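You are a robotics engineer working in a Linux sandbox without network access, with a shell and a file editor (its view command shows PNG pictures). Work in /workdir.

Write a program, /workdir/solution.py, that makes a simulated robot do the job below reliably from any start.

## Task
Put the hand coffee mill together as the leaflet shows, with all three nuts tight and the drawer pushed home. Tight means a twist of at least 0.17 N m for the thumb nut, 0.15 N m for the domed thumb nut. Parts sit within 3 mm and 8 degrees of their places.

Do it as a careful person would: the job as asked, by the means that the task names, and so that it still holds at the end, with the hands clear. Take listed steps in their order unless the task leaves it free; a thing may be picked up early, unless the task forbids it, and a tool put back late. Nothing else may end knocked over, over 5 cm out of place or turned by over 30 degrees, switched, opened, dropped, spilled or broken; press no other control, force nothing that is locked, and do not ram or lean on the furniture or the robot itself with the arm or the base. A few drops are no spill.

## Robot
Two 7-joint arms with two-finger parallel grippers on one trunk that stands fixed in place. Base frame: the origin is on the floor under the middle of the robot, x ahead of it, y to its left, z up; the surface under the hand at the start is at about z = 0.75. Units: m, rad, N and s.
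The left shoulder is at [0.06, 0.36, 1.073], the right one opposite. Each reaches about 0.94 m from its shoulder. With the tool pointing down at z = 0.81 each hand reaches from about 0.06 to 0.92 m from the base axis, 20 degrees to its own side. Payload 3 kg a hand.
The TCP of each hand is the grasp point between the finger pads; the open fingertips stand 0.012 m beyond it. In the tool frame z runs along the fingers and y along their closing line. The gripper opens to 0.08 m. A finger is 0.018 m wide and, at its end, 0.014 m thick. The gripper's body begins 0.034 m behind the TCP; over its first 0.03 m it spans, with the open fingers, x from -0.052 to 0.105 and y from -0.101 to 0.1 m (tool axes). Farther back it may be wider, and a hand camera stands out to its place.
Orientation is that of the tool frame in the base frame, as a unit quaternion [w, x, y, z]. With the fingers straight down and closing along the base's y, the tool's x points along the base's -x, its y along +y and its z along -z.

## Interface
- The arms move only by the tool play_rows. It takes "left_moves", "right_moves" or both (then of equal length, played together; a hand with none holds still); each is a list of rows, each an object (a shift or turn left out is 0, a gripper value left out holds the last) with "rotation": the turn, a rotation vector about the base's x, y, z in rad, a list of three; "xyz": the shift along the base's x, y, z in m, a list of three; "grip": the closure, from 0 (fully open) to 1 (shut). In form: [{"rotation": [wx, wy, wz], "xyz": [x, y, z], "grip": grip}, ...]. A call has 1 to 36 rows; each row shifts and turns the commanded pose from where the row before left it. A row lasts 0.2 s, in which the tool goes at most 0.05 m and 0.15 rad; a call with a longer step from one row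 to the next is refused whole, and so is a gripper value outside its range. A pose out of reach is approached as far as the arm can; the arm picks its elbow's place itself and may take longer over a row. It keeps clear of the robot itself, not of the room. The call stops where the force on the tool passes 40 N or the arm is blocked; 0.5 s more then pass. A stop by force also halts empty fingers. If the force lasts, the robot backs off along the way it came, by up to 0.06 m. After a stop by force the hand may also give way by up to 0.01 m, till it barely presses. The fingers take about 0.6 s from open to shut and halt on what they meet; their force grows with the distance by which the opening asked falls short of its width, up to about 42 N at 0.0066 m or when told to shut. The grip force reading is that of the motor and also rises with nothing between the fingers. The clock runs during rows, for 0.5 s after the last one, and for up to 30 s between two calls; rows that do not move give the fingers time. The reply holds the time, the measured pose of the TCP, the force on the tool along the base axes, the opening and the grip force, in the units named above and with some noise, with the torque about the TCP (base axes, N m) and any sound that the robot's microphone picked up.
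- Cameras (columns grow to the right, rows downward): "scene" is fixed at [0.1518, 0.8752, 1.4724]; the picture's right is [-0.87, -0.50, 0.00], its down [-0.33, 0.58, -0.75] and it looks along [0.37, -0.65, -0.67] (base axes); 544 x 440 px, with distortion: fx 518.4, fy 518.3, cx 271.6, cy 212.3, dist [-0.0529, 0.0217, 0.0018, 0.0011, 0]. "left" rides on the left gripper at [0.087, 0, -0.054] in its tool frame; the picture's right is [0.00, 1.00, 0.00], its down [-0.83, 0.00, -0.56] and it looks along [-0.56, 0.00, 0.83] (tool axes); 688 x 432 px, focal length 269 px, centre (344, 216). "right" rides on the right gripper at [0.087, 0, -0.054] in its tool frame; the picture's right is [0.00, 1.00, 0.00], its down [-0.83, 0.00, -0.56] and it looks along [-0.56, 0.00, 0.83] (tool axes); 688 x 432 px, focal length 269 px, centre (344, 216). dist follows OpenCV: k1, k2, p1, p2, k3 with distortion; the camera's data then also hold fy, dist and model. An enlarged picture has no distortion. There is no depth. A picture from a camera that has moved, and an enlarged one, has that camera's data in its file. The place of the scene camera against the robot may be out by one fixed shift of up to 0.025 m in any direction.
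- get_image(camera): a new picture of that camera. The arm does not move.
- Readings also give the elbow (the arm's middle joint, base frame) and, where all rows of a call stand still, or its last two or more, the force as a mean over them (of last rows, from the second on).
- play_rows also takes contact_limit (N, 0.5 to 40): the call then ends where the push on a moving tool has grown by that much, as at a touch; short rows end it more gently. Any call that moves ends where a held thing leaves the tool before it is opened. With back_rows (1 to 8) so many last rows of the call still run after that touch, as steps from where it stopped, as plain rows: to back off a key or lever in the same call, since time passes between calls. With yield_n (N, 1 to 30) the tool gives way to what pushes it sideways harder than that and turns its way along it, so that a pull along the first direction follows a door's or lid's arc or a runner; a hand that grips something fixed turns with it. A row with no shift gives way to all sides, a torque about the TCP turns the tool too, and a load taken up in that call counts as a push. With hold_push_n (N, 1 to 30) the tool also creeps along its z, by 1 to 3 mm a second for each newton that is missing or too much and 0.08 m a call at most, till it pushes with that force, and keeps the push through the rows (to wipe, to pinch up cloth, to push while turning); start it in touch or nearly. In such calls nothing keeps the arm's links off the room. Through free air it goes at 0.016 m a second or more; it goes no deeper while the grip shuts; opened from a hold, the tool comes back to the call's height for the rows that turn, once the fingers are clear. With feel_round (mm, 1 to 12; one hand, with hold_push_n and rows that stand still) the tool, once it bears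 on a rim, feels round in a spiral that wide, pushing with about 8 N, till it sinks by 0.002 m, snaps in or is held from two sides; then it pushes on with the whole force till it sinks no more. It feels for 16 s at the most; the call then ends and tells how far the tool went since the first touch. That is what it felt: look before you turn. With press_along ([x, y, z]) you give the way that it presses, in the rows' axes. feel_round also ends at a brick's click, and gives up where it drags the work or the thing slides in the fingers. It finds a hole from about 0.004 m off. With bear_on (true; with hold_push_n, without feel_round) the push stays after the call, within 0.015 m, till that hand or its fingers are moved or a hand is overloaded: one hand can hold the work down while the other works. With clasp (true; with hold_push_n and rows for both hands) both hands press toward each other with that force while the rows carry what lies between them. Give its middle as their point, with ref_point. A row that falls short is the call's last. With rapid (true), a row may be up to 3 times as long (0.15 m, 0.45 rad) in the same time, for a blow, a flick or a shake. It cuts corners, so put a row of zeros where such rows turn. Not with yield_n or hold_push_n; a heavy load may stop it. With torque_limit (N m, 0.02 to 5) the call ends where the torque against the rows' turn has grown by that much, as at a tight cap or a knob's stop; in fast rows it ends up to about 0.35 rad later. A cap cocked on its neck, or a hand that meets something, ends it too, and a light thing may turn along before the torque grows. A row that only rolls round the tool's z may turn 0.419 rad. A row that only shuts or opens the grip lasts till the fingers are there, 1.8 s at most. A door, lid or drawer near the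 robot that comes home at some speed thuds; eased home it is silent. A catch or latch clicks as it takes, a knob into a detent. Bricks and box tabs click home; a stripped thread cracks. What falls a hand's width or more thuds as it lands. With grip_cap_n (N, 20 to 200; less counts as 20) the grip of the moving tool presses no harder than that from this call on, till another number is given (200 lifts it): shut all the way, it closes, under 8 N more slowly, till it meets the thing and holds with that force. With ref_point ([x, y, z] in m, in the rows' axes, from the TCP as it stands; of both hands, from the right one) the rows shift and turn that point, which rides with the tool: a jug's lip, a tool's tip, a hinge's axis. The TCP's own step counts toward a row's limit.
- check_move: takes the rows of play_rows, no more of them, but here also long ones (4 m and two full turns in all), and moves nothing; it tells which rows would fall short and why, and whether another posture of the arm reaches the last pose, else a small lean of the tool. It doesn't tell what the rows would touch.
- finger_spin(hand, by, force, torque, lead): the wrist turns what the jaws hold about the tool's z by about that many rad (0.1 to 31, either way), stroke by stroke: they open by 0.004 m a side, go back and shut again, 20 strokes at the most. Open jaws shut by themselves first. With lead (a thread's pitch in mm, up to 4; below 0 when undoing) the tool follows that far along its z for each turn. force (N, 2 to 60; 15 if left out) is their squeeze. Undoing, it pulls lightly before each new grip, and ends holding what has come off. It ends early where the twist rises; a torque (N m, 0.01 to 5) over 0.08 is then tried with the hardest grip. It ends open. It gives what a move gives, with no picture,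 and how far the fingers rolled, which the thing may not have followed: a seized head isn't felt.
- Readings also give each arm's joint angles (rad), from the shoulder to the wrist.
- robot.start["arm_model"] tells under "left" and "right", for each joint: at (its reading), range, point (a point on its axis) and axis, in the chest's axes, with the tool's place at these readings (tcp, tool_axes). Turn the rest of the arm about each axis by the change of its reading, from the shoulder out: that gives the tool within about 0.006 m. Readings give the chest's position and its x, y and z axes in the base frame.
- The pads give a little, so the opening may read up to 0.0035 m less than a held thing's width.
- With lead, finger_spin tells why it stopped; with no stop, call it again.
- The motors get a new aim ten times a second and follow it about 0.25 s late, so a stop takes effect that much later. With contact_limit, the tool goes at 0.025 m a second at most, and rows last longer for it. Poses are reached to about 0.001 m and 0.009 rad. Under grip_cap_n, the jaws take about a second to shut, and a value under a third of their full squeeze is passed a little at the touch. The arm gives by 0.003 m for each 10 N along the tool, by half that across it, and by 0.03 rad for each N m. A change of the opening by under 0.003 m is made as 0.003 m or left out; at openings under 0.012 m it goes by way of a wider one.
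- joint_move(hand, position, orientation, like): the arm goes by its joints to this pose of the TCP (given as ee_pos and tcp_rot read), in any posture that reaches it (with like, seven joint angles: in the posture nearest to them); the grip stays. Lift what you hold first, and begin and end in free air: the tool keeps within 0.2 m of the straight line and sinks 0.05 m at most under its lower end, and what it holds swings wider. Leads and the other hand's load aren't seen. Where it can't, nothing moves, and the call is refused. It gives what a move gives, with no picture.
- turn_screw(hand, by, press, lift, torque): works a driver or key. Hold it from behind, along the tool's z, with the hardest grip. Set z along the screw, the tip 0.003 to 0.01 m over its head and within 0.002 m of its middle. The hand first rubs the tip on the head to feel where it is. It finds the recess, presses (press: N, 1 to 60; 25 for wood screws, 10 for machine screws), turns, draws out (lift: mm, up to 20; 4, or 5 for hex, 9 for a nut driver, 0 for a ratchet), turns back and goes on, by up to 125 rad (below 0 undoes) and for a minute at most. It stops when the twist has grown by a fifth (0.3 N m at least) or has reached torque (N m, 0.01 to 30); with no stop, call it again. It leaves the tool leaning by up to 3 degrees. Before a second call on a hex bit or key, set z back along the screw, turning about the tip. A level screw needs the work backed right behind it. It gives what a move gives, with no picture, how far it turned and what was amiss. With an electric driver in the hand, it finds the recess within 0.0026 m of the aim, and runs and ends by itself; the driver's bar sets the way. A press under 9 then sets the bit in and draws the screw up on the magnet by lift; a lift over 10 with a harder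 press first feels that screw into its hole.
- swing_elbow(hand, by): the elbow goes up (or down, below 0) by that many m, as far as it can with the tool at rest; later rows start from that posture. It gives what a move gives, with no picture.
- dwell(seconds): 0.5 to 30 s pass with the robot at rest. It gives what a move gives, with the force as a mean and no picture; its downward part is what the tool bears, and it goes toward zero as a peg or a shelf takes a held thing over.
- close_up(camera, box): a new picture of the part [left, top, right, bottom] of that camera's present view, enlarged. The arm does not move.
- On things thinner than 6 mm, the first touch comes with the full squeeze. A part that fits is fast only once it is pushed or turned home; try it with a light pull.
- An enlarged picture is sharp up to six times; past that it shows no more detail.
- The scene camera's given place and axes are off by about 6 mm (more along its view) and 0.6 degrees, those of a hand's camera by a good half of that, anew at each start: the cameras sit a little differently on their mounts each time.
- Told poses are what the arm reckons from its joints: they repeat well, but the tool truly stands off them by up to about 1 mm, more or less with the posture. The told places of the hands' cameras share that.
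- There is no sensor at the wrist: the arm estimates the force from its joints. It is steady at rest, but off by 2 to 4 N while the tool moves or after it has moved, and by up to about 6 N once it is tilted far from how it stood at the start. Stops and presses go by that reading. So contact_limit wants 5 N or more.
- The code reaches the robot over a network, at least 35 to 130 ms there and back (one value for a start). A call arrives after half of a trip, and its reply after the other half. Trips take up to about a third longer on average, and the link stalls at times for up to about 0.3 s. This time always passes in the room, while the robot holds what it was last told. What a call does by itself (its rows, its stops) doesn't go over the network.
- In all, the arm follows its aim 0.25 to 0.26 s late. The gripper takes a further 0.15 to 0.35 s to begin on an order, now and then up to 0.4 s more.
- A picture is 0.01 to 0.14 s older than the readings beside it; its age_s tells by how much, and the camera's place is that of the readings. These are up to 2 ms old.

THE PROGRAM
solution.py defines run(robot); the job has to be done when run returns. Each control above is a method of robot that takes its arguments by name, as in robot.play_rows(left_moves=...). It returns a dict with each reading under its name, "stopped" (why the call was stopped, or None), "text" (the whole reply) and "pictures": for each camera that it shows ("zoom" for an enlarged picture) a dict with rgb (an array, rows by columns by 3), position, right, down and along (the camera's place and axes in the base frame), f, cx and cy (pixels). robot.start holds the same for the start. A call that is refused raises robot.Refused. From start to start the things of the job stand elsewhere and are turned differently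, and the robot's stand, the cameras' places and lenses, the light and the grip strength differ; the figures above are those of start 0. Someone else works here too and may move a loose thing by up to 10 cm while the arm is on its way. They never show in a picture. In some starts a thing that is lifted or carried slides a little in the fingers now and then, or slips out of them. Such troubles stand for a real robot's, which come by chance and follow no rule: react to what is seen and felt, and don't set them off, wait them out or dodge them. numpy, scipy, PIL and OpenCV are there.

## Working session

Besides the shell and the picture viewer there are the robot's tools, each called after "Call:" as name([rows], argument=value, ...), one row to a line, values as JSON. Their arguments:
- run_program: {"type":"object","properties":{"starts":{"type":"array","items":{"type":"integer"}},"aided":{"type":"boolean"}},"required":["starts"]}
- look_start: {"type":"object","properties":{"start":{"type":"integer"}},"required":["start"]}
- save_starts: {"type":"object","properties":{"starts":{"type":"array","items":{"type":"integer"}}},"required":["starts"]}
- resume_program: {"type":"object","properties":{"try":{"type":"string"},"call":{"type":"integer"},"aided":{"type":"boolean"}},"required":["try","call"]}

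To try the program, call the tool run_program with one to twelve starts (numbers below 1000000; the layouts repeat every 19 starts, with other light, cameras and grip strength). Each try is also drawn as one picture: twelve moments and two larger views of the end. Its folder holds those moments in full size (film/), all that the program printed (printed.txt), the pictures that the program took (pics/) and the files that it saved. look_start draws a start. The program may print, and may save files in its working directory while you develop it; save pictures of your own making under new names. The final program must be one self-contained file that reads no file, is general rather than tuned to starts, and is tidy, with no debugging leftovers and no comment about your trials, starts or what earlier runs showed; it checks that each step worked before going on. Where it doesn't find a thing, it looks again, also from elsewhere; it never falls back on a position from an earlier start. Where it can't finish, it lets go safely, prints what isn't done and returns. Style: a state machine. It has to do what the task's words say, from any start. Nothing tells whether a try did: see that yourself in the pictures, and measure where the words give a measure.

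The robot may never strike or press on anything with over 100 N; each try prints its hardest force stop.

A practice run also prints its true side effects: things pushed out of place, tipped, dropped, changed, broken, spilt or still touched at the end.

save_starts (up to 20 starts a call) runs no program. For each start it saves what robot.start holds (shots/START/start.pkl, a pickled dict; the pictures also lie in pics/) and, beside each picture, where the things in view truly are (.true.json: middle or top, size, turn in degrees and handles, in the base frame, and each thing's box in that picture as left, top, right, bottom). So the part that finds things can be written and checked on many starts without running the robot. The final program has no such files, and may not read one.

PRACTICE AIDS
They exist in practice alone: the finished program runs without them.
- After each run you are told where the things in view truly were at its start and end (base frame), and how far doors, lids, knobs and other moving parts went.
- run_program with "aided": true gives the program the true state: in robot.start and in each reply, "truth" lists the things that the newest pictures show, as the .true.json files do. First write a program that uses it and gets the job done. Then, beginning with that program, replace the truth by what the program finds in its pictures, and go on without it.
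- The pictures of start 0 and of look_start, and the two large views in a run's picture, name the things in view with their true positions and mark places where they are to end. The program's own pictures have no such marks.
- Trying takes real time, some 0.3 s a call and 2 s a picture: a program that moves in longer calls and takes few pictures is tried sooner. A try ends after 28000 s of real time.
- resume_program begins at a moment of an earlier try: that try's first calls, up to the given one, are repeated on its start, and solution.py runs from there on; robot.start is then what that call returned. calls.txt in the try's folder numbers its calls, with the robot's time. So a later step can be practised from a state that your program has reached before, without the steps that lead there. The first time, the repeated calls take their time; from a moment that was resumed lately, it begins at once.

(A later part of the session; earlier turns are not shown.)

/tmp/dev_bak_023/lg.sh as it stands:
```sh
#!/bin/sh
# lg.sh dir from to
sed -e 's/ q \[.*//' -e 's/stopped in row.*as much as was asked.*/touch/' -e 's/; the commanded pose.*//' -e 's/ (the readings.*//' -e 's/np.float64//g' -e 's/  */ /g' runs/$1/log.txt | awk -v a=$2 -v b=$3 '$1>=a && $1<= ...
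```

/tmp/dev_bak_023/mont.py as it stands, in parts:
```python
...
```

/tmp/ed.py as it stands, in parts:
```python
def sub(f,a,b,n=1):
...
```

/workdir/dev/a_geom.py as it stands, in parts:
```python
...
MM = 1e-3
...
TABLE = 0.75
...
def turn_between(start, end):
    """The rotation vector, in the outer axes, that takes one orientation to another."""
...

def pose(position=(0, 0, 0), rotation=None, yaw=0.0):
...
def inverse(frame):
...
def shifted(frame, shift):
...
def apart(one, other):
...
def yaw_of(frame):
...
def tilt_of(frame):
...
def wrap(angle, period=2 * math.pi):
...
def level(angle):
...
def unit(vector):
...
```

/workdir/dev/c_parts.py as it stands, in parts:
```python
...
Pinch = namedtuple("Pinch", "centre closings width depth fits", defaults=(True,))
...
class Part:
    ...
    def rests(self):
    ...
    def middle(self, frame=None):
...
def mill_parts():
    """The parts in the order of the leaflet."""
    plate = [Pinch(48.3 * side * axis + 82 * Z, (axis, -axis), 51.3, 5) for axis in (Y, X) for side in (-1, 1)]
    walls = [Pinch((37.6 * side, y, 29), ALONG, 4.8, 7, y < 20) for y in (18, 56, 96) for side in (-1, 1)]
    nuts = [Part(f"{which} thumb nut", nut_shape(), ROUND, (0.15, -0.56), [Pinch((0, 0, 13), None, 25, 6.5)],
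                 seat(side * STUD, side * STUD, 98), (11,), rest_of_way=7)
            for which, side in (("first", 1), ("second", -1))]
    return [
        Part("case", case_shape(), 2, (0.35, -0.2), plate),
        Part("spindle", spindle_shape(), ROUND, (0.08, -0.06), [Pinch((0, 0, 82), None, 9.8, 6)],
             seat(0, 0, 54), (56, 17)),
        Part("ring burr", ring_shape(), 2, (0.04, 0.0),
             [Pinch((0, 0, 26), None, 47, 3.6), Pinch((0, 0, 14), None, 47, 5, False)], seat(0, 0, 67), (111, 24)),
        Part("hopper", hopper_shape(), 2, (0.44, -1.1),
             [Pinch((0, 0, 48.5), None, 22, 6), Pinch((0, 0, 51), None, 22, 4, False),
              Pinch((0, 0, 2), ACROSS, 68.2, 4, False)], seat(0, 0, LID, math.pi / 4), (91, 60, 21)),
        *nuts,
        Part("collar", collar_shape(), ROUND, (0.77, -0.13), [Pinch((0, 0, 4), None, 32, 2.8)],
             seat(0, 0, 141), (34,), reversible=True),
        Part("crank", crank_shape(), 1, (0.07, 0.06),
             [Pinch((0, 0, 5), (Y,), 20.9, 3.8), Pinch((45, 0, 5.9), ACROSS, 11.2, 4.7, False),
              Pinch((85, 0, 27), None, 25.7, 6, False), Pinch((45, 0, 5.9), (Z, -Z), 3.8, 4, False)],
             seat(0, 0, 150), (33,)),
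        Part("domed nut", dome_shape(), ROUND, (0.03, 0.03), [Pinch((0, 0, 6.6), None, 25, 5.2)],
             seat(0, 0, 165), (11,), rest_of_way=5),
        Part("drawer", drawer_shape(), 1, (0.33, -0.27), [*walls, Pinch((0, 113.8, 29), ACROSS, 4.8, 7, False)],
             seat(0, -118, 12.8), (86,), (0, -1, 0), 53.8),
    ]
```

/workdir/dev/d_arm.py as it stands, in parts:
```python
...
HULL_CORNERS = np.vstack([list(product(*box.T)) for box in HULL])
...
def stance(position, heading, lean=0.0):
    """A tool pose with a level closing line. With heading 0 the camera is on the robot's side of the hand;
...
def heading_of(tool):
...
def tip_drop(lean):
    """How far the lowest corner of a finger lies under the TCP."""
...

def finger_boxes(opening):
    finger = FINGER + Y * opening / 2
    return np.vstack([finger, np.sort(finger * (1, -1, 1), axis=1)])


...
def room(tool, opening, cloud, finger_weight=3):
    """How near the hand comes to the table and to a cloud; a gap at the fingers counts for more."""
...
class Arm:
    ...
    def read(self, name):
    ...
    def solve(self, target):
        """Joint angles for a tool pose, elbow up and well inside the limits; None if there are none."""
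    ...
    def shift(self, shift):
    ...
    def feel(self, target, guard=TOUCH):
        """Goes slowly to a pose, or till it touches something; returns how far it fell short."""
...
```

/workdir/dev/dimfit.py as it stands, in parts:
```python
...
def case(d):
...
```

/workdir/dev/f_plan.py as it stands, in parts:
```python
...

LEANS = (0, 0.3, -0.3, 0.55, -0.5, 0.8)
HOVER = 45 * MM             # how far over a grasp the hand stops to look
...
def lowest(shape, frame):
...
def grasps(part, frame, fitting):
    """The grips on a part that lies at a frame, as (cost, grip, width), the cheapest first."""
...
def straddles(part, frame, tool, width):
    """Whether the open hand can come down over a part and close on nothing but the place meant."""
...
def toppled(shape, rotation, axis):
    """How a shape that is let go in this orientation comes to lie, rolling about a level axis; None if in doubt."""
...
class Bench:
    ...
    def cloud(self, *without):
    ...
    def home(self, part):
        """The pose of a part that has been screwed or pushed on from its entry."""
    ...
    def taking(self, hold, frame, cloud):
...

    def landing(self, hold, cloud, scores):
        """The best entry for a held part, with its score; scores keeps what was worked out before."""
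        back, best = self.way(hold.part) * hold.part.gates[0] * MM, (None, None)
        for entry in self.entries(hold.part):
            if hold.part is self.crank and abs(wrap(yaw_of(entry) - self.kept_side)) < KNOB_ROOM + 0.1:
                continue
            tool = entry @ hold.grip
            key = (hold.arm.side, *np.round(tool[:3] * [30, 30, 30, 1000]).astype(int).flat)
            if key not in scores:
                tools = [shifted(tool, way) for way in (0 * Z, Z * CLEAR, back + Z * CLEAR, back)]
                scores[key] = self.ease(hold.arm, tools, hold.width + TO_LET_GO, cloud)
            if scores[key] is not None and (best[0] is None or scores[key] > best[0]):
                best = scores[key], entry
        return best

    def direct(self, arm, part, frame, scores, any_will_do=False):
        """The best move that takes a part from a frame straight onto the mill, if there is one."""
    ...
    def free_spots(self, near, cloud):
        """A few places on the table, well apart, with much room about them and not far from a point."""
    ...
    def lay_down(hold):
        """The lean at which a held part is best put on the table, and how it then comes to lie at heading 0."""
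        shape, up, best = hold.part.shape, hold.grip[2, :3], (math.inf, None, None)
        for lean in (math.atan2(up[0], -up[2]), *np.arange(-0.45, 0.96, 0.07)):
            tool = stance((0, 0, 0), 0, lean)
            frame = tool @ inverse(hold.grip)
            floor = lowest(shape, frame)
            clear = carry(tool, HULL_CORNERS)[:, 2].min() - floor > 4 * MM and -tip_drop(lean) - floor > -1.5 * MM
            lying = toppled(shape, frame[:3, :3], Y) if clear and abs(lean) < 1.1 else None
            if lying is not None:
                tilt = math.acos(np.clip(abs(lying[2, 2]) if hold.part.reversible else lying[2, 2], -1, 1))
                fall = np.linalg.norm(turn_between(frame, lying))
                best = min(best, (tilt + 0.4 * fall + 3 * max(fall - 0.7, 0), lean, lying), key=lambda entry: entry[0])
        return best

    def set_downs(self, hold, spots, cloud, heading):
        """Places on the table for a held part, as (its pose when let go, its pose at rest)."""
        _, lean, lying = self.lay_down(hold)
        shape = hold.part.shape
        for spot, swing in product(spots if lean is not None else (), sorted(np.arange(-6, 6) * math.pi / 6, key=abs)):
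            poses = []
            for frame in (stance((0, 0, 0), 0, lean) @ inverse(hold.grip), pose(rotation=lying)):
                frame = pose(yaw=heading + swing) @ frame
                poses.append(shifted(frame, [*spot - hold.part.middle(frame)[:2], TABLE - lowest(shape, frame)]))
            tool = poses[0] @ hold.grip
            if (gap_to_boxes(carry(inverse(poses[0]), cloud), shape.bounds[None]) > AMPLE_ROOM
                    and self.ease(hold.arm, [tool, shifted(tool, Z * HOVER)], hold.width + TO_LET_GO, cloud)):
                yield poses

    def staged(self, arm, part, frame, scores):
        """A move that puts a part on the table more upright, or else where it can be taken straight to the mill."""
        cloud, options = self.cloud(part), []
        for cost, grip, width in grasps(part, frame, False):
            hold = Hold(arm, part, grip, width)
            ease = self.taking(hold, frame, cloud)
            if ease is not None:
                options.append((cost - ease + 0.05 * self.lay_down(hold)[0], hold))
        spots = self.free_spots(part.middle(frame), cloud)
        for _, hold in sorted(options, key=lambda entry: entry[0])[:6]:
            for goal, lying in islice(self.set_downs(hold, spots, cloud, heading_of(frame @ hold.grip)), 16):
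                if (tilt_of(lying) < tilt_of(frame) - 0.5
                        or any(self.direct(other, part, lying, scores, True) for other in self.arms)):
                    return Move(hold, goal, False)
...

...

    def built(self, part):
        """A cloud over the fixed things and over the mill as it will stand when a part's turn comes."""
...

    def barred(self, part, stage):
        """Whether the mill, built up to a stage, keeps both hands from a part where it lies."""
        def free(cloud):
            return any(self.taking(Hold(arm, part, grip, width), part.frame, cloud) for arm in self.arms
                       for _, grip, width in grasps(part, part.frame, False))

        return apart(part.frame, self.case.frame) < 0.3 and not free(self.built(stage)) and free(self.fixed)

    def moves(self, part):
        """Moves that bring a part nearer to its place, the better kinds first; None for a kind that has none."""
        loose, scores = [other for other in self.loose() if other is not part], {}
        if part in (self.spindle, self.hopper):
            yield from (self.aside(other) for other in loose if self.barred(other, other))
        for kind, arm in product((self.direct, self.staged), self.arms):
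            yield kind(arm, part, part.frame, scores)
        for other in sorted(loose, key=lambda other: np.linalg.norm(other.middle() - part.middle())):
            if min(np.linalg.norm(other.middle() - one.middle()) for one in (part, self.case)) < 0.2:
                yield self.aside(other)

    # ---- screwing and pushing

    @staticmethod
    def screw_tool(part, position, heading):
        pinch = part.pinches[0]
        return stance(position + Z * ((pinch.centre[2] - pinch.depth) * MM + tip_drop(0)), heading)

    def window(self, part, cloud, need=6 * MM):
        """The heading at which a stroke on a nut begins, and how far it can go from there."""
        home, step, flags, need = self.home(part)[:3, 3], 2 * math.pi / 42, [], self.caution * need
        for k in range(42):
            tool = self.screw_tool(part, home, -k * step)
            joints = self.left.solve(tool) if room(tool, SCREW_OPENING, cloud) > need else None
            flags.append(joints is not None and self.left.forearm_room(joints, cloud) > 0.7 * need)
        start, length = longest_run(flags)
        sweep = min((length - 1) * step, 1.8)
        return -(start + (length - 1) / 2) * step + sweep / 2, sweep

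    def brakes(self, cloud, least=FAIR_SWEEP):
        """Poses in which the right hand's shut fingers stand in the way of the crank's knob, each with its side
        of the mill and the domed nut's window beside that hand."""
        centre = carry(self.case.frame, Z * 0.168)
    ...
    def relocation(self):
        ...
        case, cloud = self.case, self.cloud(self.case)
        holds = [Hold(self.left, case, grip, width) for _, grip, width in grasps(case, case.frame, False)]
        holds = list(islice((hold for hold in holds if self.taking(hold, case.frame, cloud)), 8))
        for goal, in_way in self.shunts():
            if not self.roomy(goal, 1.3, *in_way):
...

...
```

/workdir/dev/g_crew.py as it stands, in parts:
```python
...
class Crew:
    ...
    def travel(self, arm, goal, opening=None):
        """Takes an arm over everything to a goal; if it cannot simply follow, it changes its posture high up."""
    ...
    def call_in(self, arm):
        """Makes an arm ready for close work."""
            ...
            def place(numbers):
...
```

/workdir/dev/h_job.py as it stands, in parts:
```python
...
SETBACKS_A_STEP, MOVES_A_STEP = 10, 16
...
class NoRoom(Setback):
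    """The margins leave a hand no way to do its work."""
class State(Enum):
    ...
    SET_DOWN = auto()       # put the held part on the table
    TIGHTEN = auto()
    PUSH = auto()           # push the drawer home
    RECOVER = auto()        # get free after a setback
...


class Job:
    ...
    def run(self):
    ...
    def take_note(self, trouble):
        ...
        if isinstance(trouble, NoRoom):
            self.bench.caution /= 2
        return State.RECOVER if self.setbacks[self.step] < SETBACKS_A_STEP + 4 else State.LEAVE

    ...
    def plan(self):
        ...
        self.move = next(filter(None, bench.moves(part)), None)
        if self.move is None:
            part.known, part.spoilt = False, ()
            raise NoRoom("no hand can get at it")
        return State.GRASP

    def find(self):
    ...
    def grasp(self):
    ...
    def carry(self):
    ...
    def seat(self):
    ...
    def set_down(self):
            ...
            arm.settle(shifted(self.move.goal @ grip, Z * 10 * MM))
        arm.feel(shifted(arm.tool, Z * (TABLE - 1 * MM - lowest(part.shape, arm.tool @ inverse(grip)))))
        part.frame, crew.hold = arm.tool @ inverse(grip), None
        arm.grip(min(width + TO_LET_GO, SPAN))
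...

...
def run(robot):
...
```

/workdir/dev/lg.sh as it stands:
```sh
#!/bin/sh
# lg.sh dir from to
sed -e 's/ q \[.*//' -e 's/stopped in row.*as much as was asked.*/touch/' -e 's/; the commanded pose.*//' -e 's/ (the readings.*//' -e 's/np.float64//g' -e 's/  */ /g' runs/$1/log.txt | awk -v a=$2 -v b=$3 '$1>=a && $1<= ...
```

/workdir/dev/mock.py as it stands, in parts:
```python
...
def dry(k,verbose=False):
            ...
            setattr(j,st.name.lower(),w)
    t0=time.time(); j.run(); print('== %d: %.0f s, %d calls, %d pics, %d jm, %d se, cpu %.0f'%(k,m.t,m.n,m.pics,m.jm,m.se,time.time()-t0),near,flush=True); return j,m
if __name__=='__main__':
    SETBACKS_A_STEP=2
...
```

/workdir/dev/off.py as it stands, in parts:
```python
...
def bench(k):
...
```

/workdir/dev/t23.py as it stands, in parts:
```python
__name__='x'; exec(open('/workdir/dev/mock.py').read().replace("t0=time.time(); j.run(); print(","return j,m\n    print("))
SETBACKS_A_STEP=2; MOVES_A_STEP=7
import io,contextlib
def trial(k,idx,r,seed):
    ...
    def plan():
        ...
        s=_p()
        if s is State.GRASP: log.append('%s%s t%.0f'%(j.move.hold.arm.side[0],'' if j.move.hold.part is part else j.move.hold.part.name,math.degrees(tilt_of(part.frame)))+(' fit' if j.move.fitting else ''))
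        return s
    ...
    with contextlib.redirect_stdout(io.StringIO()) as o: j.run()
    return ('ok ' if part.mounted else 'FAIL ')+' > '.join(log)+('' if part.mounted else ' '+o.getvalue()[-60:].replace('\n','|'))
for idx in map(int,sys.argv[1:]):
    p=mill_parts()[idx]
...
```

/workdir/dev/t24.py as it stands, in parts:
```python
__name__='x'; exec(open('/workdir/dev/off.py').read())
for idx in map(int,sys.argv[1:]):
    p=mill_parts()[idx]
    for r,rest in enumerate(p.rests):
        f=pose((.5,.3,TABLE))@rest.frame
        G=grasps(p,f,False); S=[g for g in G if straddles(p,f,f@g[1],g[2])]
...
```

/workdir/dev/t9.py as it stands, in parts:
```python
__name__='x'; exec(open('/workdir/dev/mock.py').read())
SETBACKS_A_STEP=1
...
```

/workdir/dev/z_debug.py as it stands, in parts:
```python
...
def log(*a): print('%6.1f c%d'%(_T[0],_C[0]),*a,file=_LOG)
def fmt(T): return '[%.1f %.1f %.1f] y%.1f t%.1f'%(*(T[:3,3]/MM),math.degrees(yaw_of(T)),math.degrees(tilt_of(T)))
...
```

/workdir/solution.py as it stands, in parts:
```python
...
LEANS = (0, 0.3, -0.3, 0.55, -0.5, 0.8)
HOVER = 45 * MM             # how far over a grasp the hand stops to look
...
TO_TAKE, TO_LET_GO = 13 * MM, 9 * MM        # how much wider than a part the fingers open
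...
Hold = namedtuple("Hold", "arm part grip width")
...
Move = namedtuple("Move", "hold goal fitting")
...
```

```bash
cd /workdir/runs && ls 028_start63 | grep -v -E "^d[0-9]|^st" ; ls 028_start63/film 023_start56/film | tr '\n' ' '; ls | grep -E "^02[38]" | tr '\n' ' '; sed -n '392,396p' 028_start63/calls.txt | cut -c1-300; cd ..; sh dev/lg.sh 028_start63 618 632 200
```

```text
calls.txt
film
film.png
log.txt
pics
printed.txt
solution.py
tour.pk
023_start56/film: 00_0s.png 01_22s.png 02_65s.png 03_146s.png 04_197s.png 05_257s.png 06_340s.png 07_429s.png 08_542s.png 09_684s.png 10_902s.png 11_1071s.png  028_start63/film: 00_0s.png 01_23s.png 02_58s.png 03_132s.png 04_166s.png 05_211s.png 06_261s.png 07_345s.png 08_442s.png 09_613s.png 10_769s.png 11_940s.png 023_start49 023_start50 023_start51 023_start52 023_start53 023_start54 023_start55 023_start56 023_start64 023_start66 028_start55 028_start57 028_start58 028_start59 028_start60 028_start61 028_start62 028_start63 392 627.7 s play_rows
393 627.8 s close_up
394 630.9 s play_rows
395 637.0 s play_rows
396 637.1 s close_up
 620.5 c385 fit d105 sight domed met 0.65 d [-0.2 0.2 -0.1] [ 0. 0. -0.] [482.3 93.2 750.3] y-0.0 t0.0
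 623.1 c387 feel short -0.1 F [-0.5, -1.4, 1.7] side [-0.3 0.7 -0.1]
 626.7 c391 grip 23.8
 627.7 c393 fit d106 sight domed met 0.74 d [-0.6 -0.3 0.5] [-0.4 0.2 0. ] [481.8 93.2 770.4] y-0.0 t0.6
 627.7 c393 CARRY domed nut
 630.9 c394 call play_rows 3.2s stopped in row 12 (left hand): the held thing left the tool
 630.9 c394 travel: the part slipped out of the fingers from [482.7 93.0 783.2] y90.2 t179.7 h-1.57 [0.26, 0.45, 0.26, 2.36, -0.32, 0.37, -0.77] to [632.0 263.1 938.8] y8.8 t179.3 h-2.99 now [619.6 24
 630.9 c394 SETBACK the part slipped out of the fingers
 630.9 c394 RECOVER domed nut
 630.9 c394 PLAN domed nut
 630.9 c394 FIND domed nut
```

```bash
cd /workdir/runs/028_start63 && ls d107* d108* pics | tr '\n' ' ' | cut -c1-900; python3 ../../dev/mont.py /tmp/m.png 2 1 d107_*.jpg
```

```text
d107_ex0.jpg d107_ex1.jpg d108_ex0.jpg d108_ex1.jpg  pics: 000_left.json 000_left.png 000_right.json 000_right.png 000_scene.json 000_scene.png 005_left.json 005_left.png 007_left.json 007_left.png 010_left.json 010_left.png 012_left.json 012_left.png 014_left.json 014_left.png 017_left.json 017_left.png 019_left.json 019_left.png 022_left.json 022_left.png 024_left.json 024_left.png 027_left.json 027_left.png 029_left.json 029_left.png 031_left.json 031_left.png 034_left.json 034_left.png 036_left.json 036_left.png 038_left.json 038_left.png 041_left.json 041_left.png 043_left.json 043_left.png 045_left.json 045_left.png 048_zoom.json 048_zoom.png 050_zoom.json 050_zoom.png 053_zoom.json 053_zoom.png 055_zoom.json 055_zoom.png 058_zoom.json 058_zoom.png 067_zoom.json 067_zoom.png 069_zoom.json 069_zoom.png 077_zoom.json 077_zoom.png 080_zoom.json 080_zoom.png 089_zoom.json 089_zoom.png 
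```

View /tmp/m.png

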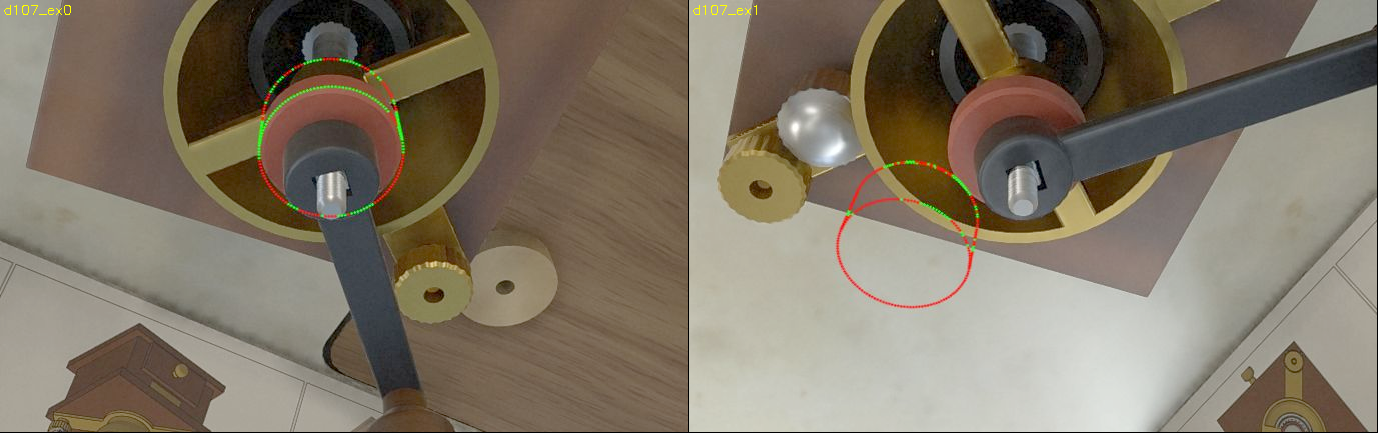

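```bash
cd /workdir && export OMP_NUM_THREADS=1 && (python3 dev/t9.py 0 2 4 6 8 > /tmp/a.txt 2>&1 & python3 dev/t9.py 12 13 15 16 17 > /tmp/b.txt 2>&1; wait); cut -c1-220 /tmp/a.txt /tmp/b.txt
```

```text
    case : left case [622.0 269.0 750.0] yaw -2.0 -> [622.0 269.0 750.0] yaw 13.0
    hopper : left domed nut [756.0 195.0 750.0] yaw 28.0 -> [460.0 540.0 750.0] yaw 28.0
The mill is put together.
== 0: 815 s, 186 calls, 131 pics, 0 jm, 8 se, cpu 34 {'views left': 4, ('things', 'ring burr', 'SEAT', 'left'): 1, ('things', 'domed nut', 'TIGHTEN', 'left'): 0, 'views right': 4}
    drawer : right drawer [812.4 -92.6 750.0] yaw -55.0 -> [463.4 -45.6 750.0] yaw -55.0
The mill is put together.
== 2: 846 s, 176 calls, 115 pics, 2 jm, 7 se, cpu 18 {'views left': 4, ('things', 'ring burr', 'SEAT', 'left'): 1, ('things', 'domed nut', 'TIGHTEN', 'left'): 0, 'views right': 4}
    case : left case [695.0 293.0 750.0] yaw 57.0 -> [695.0 263.0 750.0] yaw -3.0
    crank : left crank [627.9 32.7 750.0] yaw 99.0 -> [664.3 -0.9 750.0] yaw 69.0
The mill is put together.
== 4: 789 s, 182 calls, 131 pics, 0 jm, 5 se, cpu 33 {'views left': 4, ('things', 'ring burr', 'SEAT', 'left'): 1, ('things', 'domed nut', 'TIGHTEN', 'left'): 0, 'views right': 4}
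    case : left case [637.0 263.0 750.0] yaw 174.0 -> [637.0 263.0 750.0] yaw -171.0
    drawer : left drawer [318.5 141.7 750.0] yaw -57.0 -> [404.3 122.5 750.0] yaw 33.0
The mill is put together.
== 6: 777 s, 175 calls, 118 pics, 0 jm, 5 se, cpu 29 {'views left': 4, ('things', 'ring burr', 'SEAT', 'left'): 1, ('things', 'domed nut', 'TIGHTEN', 'left'): 0}
    case : left case [653.0 280.0 750.0] yaw -175.0 -> [623.0 280.0 750.0] yaw -160.0
    spindle : left domed nut [528.0 368.0 750.0] yaw -127.0 -> [380.0 -60.0 750.0] yaw -127.0
    drawer : left drawer [537.3 6.7 750.0] yaw -49.0 -> [436.1 51.5 750.0] yaw -79.0
The mill is put together.
== 8: 840 s, 187 calls, 122 pics, 0 jm, 5 se, cpu 34 {'views left': 4, ('things', 'ring burr', 'SEAT', 'left'): 1, ('things', 'crank', 'SEAT', 'left'): 1, ('things', 'domed nut', 'TIGHTEN', 'left'): 0}
    case : left case [674.0 265.0 750.0] yaw -91.0 -> [674.0 295.0 750.0] yaw -16.0
    crank : left crank [605.6 148.6 750.0] yaw -174.0 -> [483.5 144.6 750.0] yaw -174.0
The mill is put together.
== 12: 800 s, 185 calls, 131 pics, 0 jm, 7 se, cpu 39 {'views left': 4, ('things', 'ring burr', 'SEAT', 'left'): 1, ('things', 'domed nut', 'TIGHTEN', 'left'): 0, 'views right': 4}
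    case : left case [662.0 209.0 750.0] yaw -88.0 -> [662.0 209.0 750.0] yaw -58.0
The mill is put together.
== 13: 878 s, 173 calls, 130 pics, 0 jm, 6 se, cpu 30 {'views left': 4, ('things', 'ring burr', 'SEAT', 'left'): 1, 'views right': 4, ('things', 'domed nut', 'TIGHTEN', 'left'): 0}
    case : left case [500.0 75.0 750.0] yaw 10.0 -> [500.0 105.0 750.0] yaw -5.0
    drawer : right drawer [760.8 58.8 750.0] yaw -156.0 -> [475.5 344.7 750.0] yaw -96.0
The mill is put together.
== 15: 830 s, 184 calls, 131 pics, 2 jm, 4 se, cpu 33 {'views left': 4, ('things', 'domed nut', 'TIGHTEN', 'left'): 0, 'views right': 4}
    case : left case [653.0 303.0 750.0] yaw 76.0 -> [653.0 303.0 750.0] yaw 1.0
    crank : left crank [489.3 301.6 750.0] yaw 109.0 -> [411.6 297.0 750.0] yaw 79.0
The mill is put together.
== 16: 809 s, 184 calls, 131 pics, 0 jm, 6 se, cpu 34 {'views left': 4, ('things', 'ring burr', 'SEAT', 'left'): 1, ('things', 'domed nut', 'TIGHTEN', 'left'): 0, 'views right': 4}
    case : left case [660.0 402.0 750.0] yaw -85.0 -> [600.0 372.0 750.0] yaw -55.0
The mill is put together.
== 17: 829 s, 174 calls, 130 pics, 1 jm, 3 se, cpu 32 {'views left': 4, ('things', 'ring burr', 'SEAT', 'left'): 1, ('things', 'domed nut', 'TIGHTEN', 'left'): 0, 'views right': 4}
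```

```bash
cd /workdir && cat > dev/t25.py <<'E'
__name__='x'; exec(open('/workdir/dev/mock.py').read().replace("t0=time.time(); j.run(); print(","return j,m\n    print("))
def setup(k,idx,r,seed):
    j,m=dry(k); b=j.bench; part=b.parts[idx]; rng=np.random.default_rng(seed)
    b.case.frame=pose((.6,.28,TABLE),yaw=math.radians(-165)); b.case.done=True
    for p in b.parts[1:idx]: p.frame,p.mounted,p.done=b.home(p),True,True
    for p in b.parts[idx+1:]: p.frame,p.known=None,False
    a=rng.uniform(1.6,4.7); part.frame=pose(b.case.frame[:3,3]+rng.uniform(.16,.24)*level(a),yaw=rng.uniform(0,6.3))@part.rests[r].frame
    return b,part
for idx,r,s in((4,2,0),(7,1,0),(7,3,0),(7,3,1)):
    b,part=setup(0,idx,r,s); print(part.name,fmt(part.frame)); cloud=b.cloud(part); frame=part.frame
    for arm in b.arms:
        for cost,grip,width in grasps(part,frame,False):
            h=Hold(arm,part,grip,width); t=frame@grip
            if not straddles(part,frame,t,width): continue
            e=b.taking(h,frame,cloud); c,lean,ly=b.lay_down(h)
            if e is None: print('  ',arm.side,'w%.0f h%.1f l%.2f'%(width/MM,heading_of(t),math.atan2(t[2,0],-t[2,2])),'no: room %.0f'%(room(t,width+TO_TAKE,cloud)/MM),arm.solve(t) is not None) if arm is b.left and 0 else 0; continue
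            n=len(list(b.set_downs(h,b.free_spots(part.middle(),cloud),cloud,heading_of(t))))
            print('  ',arm.side,'w%.0f h%.1f l%.2f'%(width/MM,heading_of(t),math.atan2(t[2,0],-t[2,2])),'cost %.2f lean %s tilt %s'%(c,lean and round(lean,2),ly is not None and round(math.degrees(math.acos(min(ly[2,2],1))))),'set_downs',n)
E
OMP_NUM_THREADS=1 python3 dev/t25.py | uniq | cut -c1-120
```

```text
first thumb nut [432.9 212.2 755.3] yaw 14.8 tilt 53.73
crank [395.7 178.7 759.7] yaw 12.5 tilt 69.12
crank [398.4 173.4 760.4] yaw 16.4 tilt 90.00
   left w4 h0.3 l-0.00 cost 1.58 lean -0.03 tilt 90 set_downs 36
   left w4 h0.3 l0.30 cost 1.57 lean 0.32 tilt 90 set_downs 41
   right w4 h0.3 l-0.00 cost 1.58 lean -0.03 tilt 90 set_downs 41
   right w4 h0.3 l0.30 cost 1.57 lean 0.32 tilt 90 set_downs 44
   right w4 h0.3 l-0.30 cost 1.57 lean -0.31 tilt 90 set_downs 37
   right w4 h-2.9 l0.30 cost 1.58 lean 0.25 tilt 90 set_downs 43
   right w4 h-2.9 l0.55 cost 1.57 lean 0.53 tilt 90 set_downs 41
crank [353.3 222.9 760.4] yaw 53.6 tilt 90.00
   left w26 h2.5 l-0.30 cost 1.56 lean -0.31 tilt 89 set_downs 22
   left w26 h2.5 l-0.30 cost 1.56 lean -0.31 tilt 89 set_downs 21
   left w26 h-0.6 l0.30 cost 1.60 lean 0.32 tilt 91 set_downs 34
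   left w4 h0.9 l0.30 cost 1.57 lean 0.32 tilt 90 set_downs 34
   left w4 h-2.2 l-0.30 cost 1.57 lean -0.31 tilt 90 set_downs 26
   left w4 h-2.2 l-0.30 cost 1.57 lean -0.31 tilt 90 set_downs 27
   left w26 h-0.6 l0.55 cost 1.57 lean 0.6 tilt 89 set_downs 30
   left w4 h0.9 l0.55 cost 1.58 lean 0.53 tilt 90 set_downs 33
   left w4 h-2.2 l0.55 cost 1.57 lean 0.53 tilt 90 set_downs 32
   left w4 h-2.2 l0.80 cost 1.57 lean 0.81 tilt 90 set_downs 31
   right w4 h0.9 l-0.00 cost 1.58 lean -0.03 tilt 90 set_downs 30
   right w4 h-2.2 l-0.00 cost 1.58 lean -0.03 tilt 90 set_downs 30
   right w4 h0.9 l0.30 cost 1.57 lean 0.32 tilt 90 set_downs 33
   right w4 h0.9 l-0.30 cost 1.57 lean -0.31 tilt 90 set_downs 28
   right w4 h-2.2 l0.30 cost 1.58 lean 0.25 tilt 90 set_downs 32
   right w4 h-2.2 l-0.30 cost 1.57 lean -0.31 tilt 90 set_downs 27
   right w4 h-2.2 l0.55 cost 1.57 lean 0.53 tilt 90 set_downs 31
   right w4 h-2.2 l0.55 cost 1.57 lean 0.53 tilt 90 set_downs 30
```

```bash
cd /workdir && cat /tmp/ed.py && cat > /tmp/e1.py <<'E'
exec(open('/tmp/ed.py').read())
sub(C,"""             [Pinch((0, 0, 26), None, 47, 3.6), Pinch((0, 0, 14), None, 47, 5, False)], seat(0, 0, 67), (111, 24)),""",
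"""             [Pinch((0, 0, 26), None, 47, 3.6), *(Pinch((0, 0, z), None, 47, 5, False) for z in (14, 4))],
             seat(0, 0, 67), (111, 24)),""")
sub(D,'''def finger_boxes(opening):''','''def underside(tool):
    """The height of the highest surface that the hand can work on in this pose."""
    tips = tool[2, 3] - tip_drop(math.atan2(tool[2, 0], -tool[2, 2]))
    return min(tips + 1.5 * MM, carry(tool, HULL_CORNERS)[:, 2].min() - 4 * MM)


def finger_boxes(opening):''')
sub(P,'''            floor = lowest(shape, frame)
            clear = carry(tool, HULL_CORNERS)[:, 2].min() - floor > 4 * MM and -tip_drop(lean) - floor > -1.5 * MM
            lying = toppled(shape, frame[:3, :3], Y) if clear and abs(lean) < 1.1 else None
            if lying is not None:
                tilt = math.acos(np.clip(abs(lying[2, 2]) if hold.part.reversible else lying[2, 2], -1, 1))
                fall = np.linalg.norm(turn_between(frame, lying))
                best = min(best, (tilt + 0.4 * fall + 3 * max(fall - 0.7, 0), lean, lying), key=lambda entry: entry[0])
''','''            drop = max(lowest(shape, frame) - underside(tool), 0)
            lying = toppled(shape, frame[:3, :3], Y) if drop < 12 * MM and abs(lean) < 1.2 else None
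            if lying is not None:
                tilt = math.acos(np.clip(abs(lying[2, 2]) if hold.part.reversible else lying[2, 2], -1, 1))
                fall = np.linalg.norm(turn_between(frame, lying))
                cost = tilt + 0.4 * fall + 3 * max(fall - 0.7, 0) + drop / (20 * MM) + 0.6 * max(abs(lean) - 0.9, 0)
                best = min(best, (cost, lean, lying), key=lambda entry: entry[0])
''')
sub(P,"np.arange(-0.45, 0.96, 0.07)","np.arange(-0.59, 1.2, 0.07)")
sub(P,'''            tool = poses[0] @ hold.grip
            if (gap''','''            poses[0] = shifted(poses[0], Z * max(TABLE - underside(poses[0] @ hold.grip), 0))
            tool = poses[0] @ hold.grip
            if (gap''')
sub(P,'''    def landing(self, hold, cloud, scores):''','''    def holds(self, arms, part, cloud):
        """The holds in which these arms can take a part where it lies, each with its score."""
        for arm, (cost, grip, width) in product(arms, grasps(part, part.frame, False)):
            hold = Hold(arm, part, grip, width)
            ease = self.taking(hold, part.frame, cloud)
            if ease is not None:
                yield hold, ease - cost

    def landing(self, hold, cloud, scores):''')
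s=open(P).read(); a=s.index("    def staged("); b=s.index("    def built(")
s=s[:a]+'''    def staged(self, arm, part, suits):
        """A move that puts a part on the table in a pose that suits a test, and as upright as it can."""
        cloud = self.cloud(part)
        holds = sorted(self.holds([arm], part, cloud), key=lambda entry: 0.05 * self.lay_down(entry[0])[0] - entry[1])
        spots = self.free_spots(part.middle(), cloud)
        for hold, _ in holds[:6]:
            for goal, lying in islice(self.set_downs(hold, spots, cloud, heading_of(part.frame @ hold.grip)), 16):
                if suits(lying):
                    return Move(hold, goal, False)
        return None

    def rights(self, hold):
        """Whether a part can be put down from a hold a good deal more upright than it lies."""
        lying = self.lay_down(hold)[2]
        return lying is not None and tilt_of(lying) < tilt_of(hold.part.frame) - 0.5

    def aside(self, part, *spared):
        """A move that takes a loose part to a free place, away from the spared clouds too."""
        cloud = self.cloud(part)
        spots = self.free_spots(part.middle(), np.vstack([self.cloud(), *spared]))
        for hold, _ in self.holds(self.arms, part, cloud):
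            for goal, _ in self.set_downs(hold, spots, np.vstack([cloud, *spared]), heading_of(part.frame @ hold.grip)):
                return Move(hold, goal, False)
        return None

'''+s[b:]
a=s.index("    def barred("); b=s.index("    # ---- screwing and pushing")
s=s[:a]+'''    def barred(self, part, stage):
        """Whether the mill, built up to a stage, keeps both hands from a part where it lies."""
        return (apart(part.frame, self.case.frame) < 0.3 and not any(self.holds(self.arms, part, self.built(stage)))
                and any(self.holds(self.arms, part, self.fixed)))

    def moves(self, part):
        """Moves that bring a part nearer to its place, the better kinds first; None for a kind that has none."""
        def nearer(lying):
            return (tilt_of(lying) < tilt_of(part.frame) - 0.5
                    or any(self.direct(arm, part, lying, scores, True) for arm in self.arms))

        def rightable(lying):
            return any(self.taking(hold, lying, cloud) for hold in righting)

        loose, cloud, scores = [other for other in self.loose() if other is not part], self.cloud(part), {}
        if part in (self.spindle, self.hopper):
            yield from (self.aside(other) for other in loose if self.barred(other, other))
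        yield from (self.direct(arm, part, part.frame, scores) for arm in self.arms)
        yield from (self.staged(arm, part, nearer) for arm in self.arms)
        if tilt_of(part.frame) > 0.5:
            holds = (Hold(arm, part, *grasp[1:]) for arm in self.arms for grasp in grasps(part, part.frame, False))
            righting = [hold for hold in holds if self.rights(hold)]
            yield from (self.staged(arm, part, rightable) for arm in self.arms)
        for other in sorted(loose, key=lambda other: np.linalg.norm(other.middle() - part.middle())):
            if min(np.linalg.norm(other.middle() - one.middle()) for one in (part, self.case)) < 0.2:
                yield self.aside(other)

    def shoves(self, part):
        """Strokes of the shut fingers, as (arm, start, end), that push a part's upper half toward a free place."""
        own, cloud = part.cloud, self.cloud(part)
        foot, top = own[:, 2].min(), own[:, 2].max()
        aim = np.array([*own[own[:, 2] > (foot + top) / 2, :2].mean(0), (foot + top) / 2 - 2 * MM])
        toward = unit(np.array([*self.free_spots(aim, cloud)[0], aim[2]]) - aim)
        length, beside = (0.045 if foot < TABLE + 0.02 else 0.02), cKDTree(cloud[cloud[:, 2] > foot + 5 * MM])
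        for way in sorted(map(level, np.arange(16) * math.pi / 8),
                          key=lambda way: -0.04 * way @ toward - np.ptp(own @ np.cross(Z, way))):
            gaps = [beside.query(own + way * share * length)[0].min() for share in (0, 0.5, 1)]
            if min(gaps) < min(gaps[0] - 1 * MM, 10 * MM):
                continue
            for lean, arm, heading in product(LEANS, self.arms, np.arange(12) * math.pi / 6):
                tool = stance(aim + Z * tip_drop(lean), heading, lean)
                starts = (shifted(tool, -way * back) for back in np.arange(0.012, 0.13, 0.004))
                start = next((one for one in starts if room(one, 0, own, 1) > 4 * MM), None)
                if start is not None:
                    end = shifted(start, way * (length + 5 * MM))
                    if (self.ease(arm, [start, shifted(start, Z * HOVER)], 0, np.vstack([cloud, own]))
                            and self.ease(arm, [start, end, shifted(end, Z * HOVER)], 0, cloud)):
                        yield arm, start, end

'''+s[b:]
open(P,'w').write(s)
sub(P,'''        holds = [Hold(self.left, case, grip, width) for _, grip, width in grasps(case, case.frame, False)]
        holds = list(islice((hold for hold in holds if self.taking(hold, case.frame, cloud)), 8))
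''','''        holds = [hold for hold, _ in islice(self.holds([self.left], case, cloud), 8)]
''')
sub(H,'''    TIGHTEN = auto()
''','''    SHOVE = auto()          # push a part that no hand can take into another place or pose
    TIGHTEN = auto()
''')
sub(H,'''        if self.move is None:
            part.known, part.spoilt = False, ()
            raise NoRoom("no hand can get at it")
        return State.GRASP
''','''        if self.move is None and bench.caution == 1:
            part.known, part.spoilt = False, ()
            raise NoRoom("no hand can get at it")
        return State.GRASP if self.move else State.SHOVE
''')
sub(H,"self.bench.caution /= 2","self.bench.caution = max(self.bench.caution / 2, 0.2)")
sub(H,'''        arm.feel(shifted(arm.tool, Z * (TABLE - 1 * MM - lowest(part.shape, arm.tool @ inverse(grip)))))
''','''        foot = min(lowest(part.shape, arm.tool @ inverse(grip)) + 1 * MM, underside(arm.tool))
        arm.feel(shifted(arm.tool, Z * (TABLE - foot)))
''')
sub(H,'''    # ---- screwing and pushing
''','''    def shove(self):
        part = self.step
        for arm, start, end in islice(self.bench.shoves(part), 1):
            self.crew.call_in(arm)
            self.crew.travel(arm, shifted(start, Z * HOVER), 0)
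            if arm.feel(start) < 2 * MM:
                arm.feel(end)
            arm.shift(Z * HOVER)
            part.frame = shifted(part.frame, (end - start)[:3, 3])
        part.known, part.spoilt = False, ()
        raise NoRoom("no hand can get at it as it lay")

    # ---- screwing and pushing
''')
s=open('/workdir/dev/t23.py').read()
s=s.replace("SETBACKS_A_STEP=2; MOVES_A_STEP=7","SETBACKS_A_STEP=5; MOVES_A_STEP=9").replace("        if s is State.GRASP:","        if s is State.SHOVE: log.append('shove'); j.move=None\n        if s is State.GRASP:").replace("j.run()\n","t0=time.time(); j.run()\n").replace("+('' if part.mounted else ' '+o.getvalue()[-60:].replace('\\n','|'))","+' %.0fs'%(time.time()-t0)+''.join(l for l in o.getvalue().split('\\n') if l.startswith(part.name) and 'no hand' not in l)[:90]")
s=s.replace("for idx in map(int,sys.argv[1:]):\n    p=mill_parts()[idx]\n    for r,rest in enumerate(p.rests):\n        if r: print","for a in sys.argv[1:]:\n    idx,r=map(int,a.split(':')); p=mill_parts()[idx]; rest=p.rests[r]\n    if 1:\n        if r: print")
open('/workdir/dev/t23.py','w').write(s)
E
python3 /tmp/e1.py && export OMP_NUM_THREADS=1 && python3 dev/t24.py 2 8 7 | sed 's/Counter//g' | cut -c1-190 && (timeout 520 python3 dev/t23.py 4:2 8:1 8:2 2:2 2:1 > /tmp/a.txt 2>&1 & timeout 520 python3 dev/t23.py 7:1 7:3 7:2 7:6 7:5 > /tmp/b.txt 2>&1; wait); cut -c1-260 /tmp/a.txt /tmp/b.txt
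```

```text
def sub(f,a,b,n=1):
    s=open(f).read(); assert s.count(a)>=1,(f,a); assert n==0 or s.count(a)==n,(f,a,s.count(a)); open(f,'w').write(s.replace(a,b))
A,B,C,D,E,P,G,H=['/workdir/dev/'+x+'.py' for x in 'a_geom b_fit c_parts d_arm e_find f_plan g_crew h_job'.split()]
ring burr 0 [0. 0. 1.] tilt 0 grasps ({47: 432}) straddle ({47: 312}) room 298 -> [(47, 0)]
ring burr 1 [-0. -0. -1.] tilt 180 grasps ({47: 720}) straddle ({47: 560}) room 532 -> [(47, 90), (47, 110), (47, 180)]
ring burr 2 [-0.42  0.91 -0.  ] tilt 90 grasps ({47: 72}) straddle ({47: 10}) room 10 -> [(47, 0), (47, 90)]
ring burr 3 [-0.42 -0.91 -0.  ] tilt 90 grasps ({47: 72}) straddle ({47: 10}) room 10 -> [(47, 0), (47, 90)]
ring burr 4 [-0.09 -1.   -0.  ] tilt 90 grasps ({47: 72}) straddle ({47: 10}) room 10 -> [(47, 0), (47, 90)]
ring burr 5 [ 0.8  -0.37  0.48] tilt 61 grasps ({47: 72}) straddle ({47: 70}) room 70 -> [(47, 0), (47, 60)]
ring burr 6 [0.8  0.37 0.48] tilt 61 grasps ({47: 72}) straddle ({47: 70}) room 70 -> [(47, 0), (47, 60)]
ring burr 7 [ 0.86 -0.    0.51] tilt 59 grasps ({47: 72}) straddle ({47: 70}) room 70 -> [(47, 0)]
ring burr 8 [ 0.7  -0.49 -0.52] tilt 121 grasps ({47: 72}) straddle ({47: 72}) room 72 -> [(47, 0), (47, 65), (47, 70), (47, 180)]
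ring burr 9 [ 0.7   0.49 -0.52] tilt 121 grasps ({47: 72}) straddle ({47: 72}) room 72 -> [(47, 0), (47, 65), (47, 70), (47, 180)]
domed nut 0 [0. 0. 1.] tilt 0 grasps ({25: 144}) straddle ({25: 144}) room 120 -> [(25, 0)]
domed nut 1 [-0.07 -0.02 -1.  ] tilt 176 grasps ({25: 288}) straddle ({25: 288}) room 240 -> [(25, 175)]
domed nut 2 [-0.54  0.84 -0.  ] tilt 90 grasps ({25: 24}) straddle ({25: 24}) room 20 -> [(25, 0), (25, 90)]
crank 0 [0. 0. 1.] tilt 0 grasps ({26: 144, 11: 12, 21: 6}) straddle ({26: 144, 11: 9, 21: 4}) room 155 -> [(11, 0), (21, 0), (26, 0)]
crank 1 [-0.06 -0.93  0.36] tilt 69 grasps ({26: 24}) straddle ({26: 24}) room 20 -> [(26, 0), (26, 70)]
crank 2 [-0.06  0.93  0.36] tilt 69 grasps ({26: 24}) straddle ({26: 24}) room 20 -> [(26, 0), (26, 70)]
crank 3 [ 0.03 -1.   -0.  ] tilt 90 grasps ({26: 24, 4: 24}) straddle ({26: 24, 4: 23}) room 39 -> [(4, 90), (26, 0), (26, 90)]
crank 4 [0.03 1.   0.  ] tilt 90 grasps ({26: 24, 4: 24}) straddle ({26: 24, 4: 23}) room 39 -> [(4, 90), (26, 0), (26, 90)]
crank 5 [ 0.29 -0.   -0.96] tilt 163 grasps ({26: 288, 11: 24, 21: 12}) straddle ({26: 60, 11: 22, 21: 8}) room 84 -> [(11, 0), (11, 160), (11, 165), (21, 165), (26, 160), (26, 165)]
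crank 6 [ 0.22 -0.66 -0.71] tilt 136 grasps ({26: 24}) straddle ({26: 16}) room 14 -> [(26, 0), (26, 135)]
crank 7 [ 0.22  0.66 -0.71] tilt 136 grasps ({26: 24}) straddle ({26: 16}) room 14 -> [(26, 0), (26, 135)]
first thumb nut [0.   0.81 0.59] | ok shove > l t54 fit 18s || ok l t54 fit 4s || ok shove > l t54 fit 16s
crank [-0.06 -0.93  0.36] | ok shove > shove > shove > l t69 > l t0 fit 12s || ok l t69 > l t0 fit 3s || ok shove > shove > shove > l t69 > l t0 fit 12s
crank [ 0.03 -1.   -0.  ] | ok l t90 > l t90 > l t0 fit 9s || ok l t90 > r t89 > l t0 fit 13s || ok l t90 > l t90 > l t0 fit 10s
crank [-0.06  0.93  0.36] | ok shove > l t69 > l t0 fit 6s || ok l t69 > l t0 fit 3s || ok shove > l t69 > l t1 > l t0 fit 10s
crank [ 0.22 -0.66 -0.71] | ok shove > l t136 > r t135 > l t0 fit 11s || ok l t136 > r t135 > l t1 fit 7s || ok shove > l t136 > l t0 fit 8s
crank [ 0.29 -0.   -0.96] | ok r t163 > l t0 fit 9s || ok r t163 > l t0 fit 9s || ok l t163 > l t0 fit 6s
```

```bash
cd /workdir && cat > /tmp/e1.py <<'E'
exec(open('/tmp/ed.py').read())
sub(P,"LEANS = (0, 0.3, -0.3, 0.55, -0.5, 0.8)","LEANS = (0, 0.3, -0.3, 0.55, -0.45, 0.8)")
sub(P,'''            if hold.part is self.crank and abs(wrap(yaw_of(entry) - self.kept_side)) < KNOB_ROOM + 0.1:
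                continue
            tool = entry @ hold.grip
''','''            tool = entry @ hold.grip
            if tool[2, 2] > -0.1 or hold.part is self.crank and abs(wrap(yaw_of(entry) - self.kept_side)) < KNOB_ROOM + 0.1:
                continue
''')
E
python3 /tmp/e1.py && export OMP_NUM_THREADS=1 && python3 dev/t24.py 8 | sed 's/Counter//g' | cut -c1-190 && (timeout 400 python3 dev/t23.py 8:1 8:2 2:2 2:1 > /tmp/a.txt 2>&1 & timeout 400 python3 dev/t23.py 3:5 3:7 3:2 9:2 4:1 > /tmp/b.txt 2>&1; wait); cut -c1-260 /tmp/a.txt /tmp/b.txt
```

```text
domed nut 0 [0. 0. 1.] tilt 0 grasps ({25: 144}) straddle ({25: 144}) room 120 -> [(25, 0)]
domed nut 1 [-0.07 -0.02 -1.  ] tilt 176 grasps ({25: 288}) straddle ({25: 288}) room 288 -> [(25, 175)]
domed nut 2 [-0.54  0.84 -0.  ] tilt 90 grasps ({25: 24}) straddle ({25: 24}) room 22 -> [(25, 0), (25, 90)]
domed nut [-0.07 -0.02 -1.  ] | ok l t176 > l t176 > l t90 fit 70s || ok l t176 > l t90 fit 9s || ok l t176 > l t90 > l t0 fit 9s
domed nut [-0.54  0.84 -0.  ] | ok r t90 > l t91 fit 7s || ok l t90 fit 4s || ok l t90 > l t91 fit 8s
ring burr [-0.42  0.91 -0.  ] | ok r t90 > l t0 fit 5s || ok l t90 > l t0 fit 4s || ok shove > l t90 > l t0 fit 13s
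ring burr [-0. -0. -1.] | ok l t180 > l t90 > l t0 fit 12s || ok l t180 > l t64 > l t0 fit 14s || ok l t180 > l t64 > l t0 fit 13s
hopper [-0.24 -0.95  0.18] | ok shove > l t80 > l t1 fit 14s || ok shove > r t80 > l t0 fit 15s || ok shove > l t80 fit 10s
hopper [ 0.48 -0.75 -0.46] | FAIL shove > shove > shove > shove 22s || FAIL shove > shove > shove > shove 22s || FAIL shove > shove > shove > shove 20s
hopper [ 0.22 -0.34 -0.91] | FAIL shove > shove > shove > shove 14s || FAIL shove > shove > shove > shove 14s || FAIL shove > shove > shove > shove 13s
drawer [ 1.   -0.04 -0.  ] | FAIL shove > shove > shove > shove 20s || FAIL shove > shove > shove > shove 15s || FAIL shove > shove > shove > shove 13s
first thumb nut [ 0. -0. -1.] | ok l t180 > r t90 fit 6s || ok l t180 > l t90 fit 5s || ok l t180 > l t90 fit 5s
```

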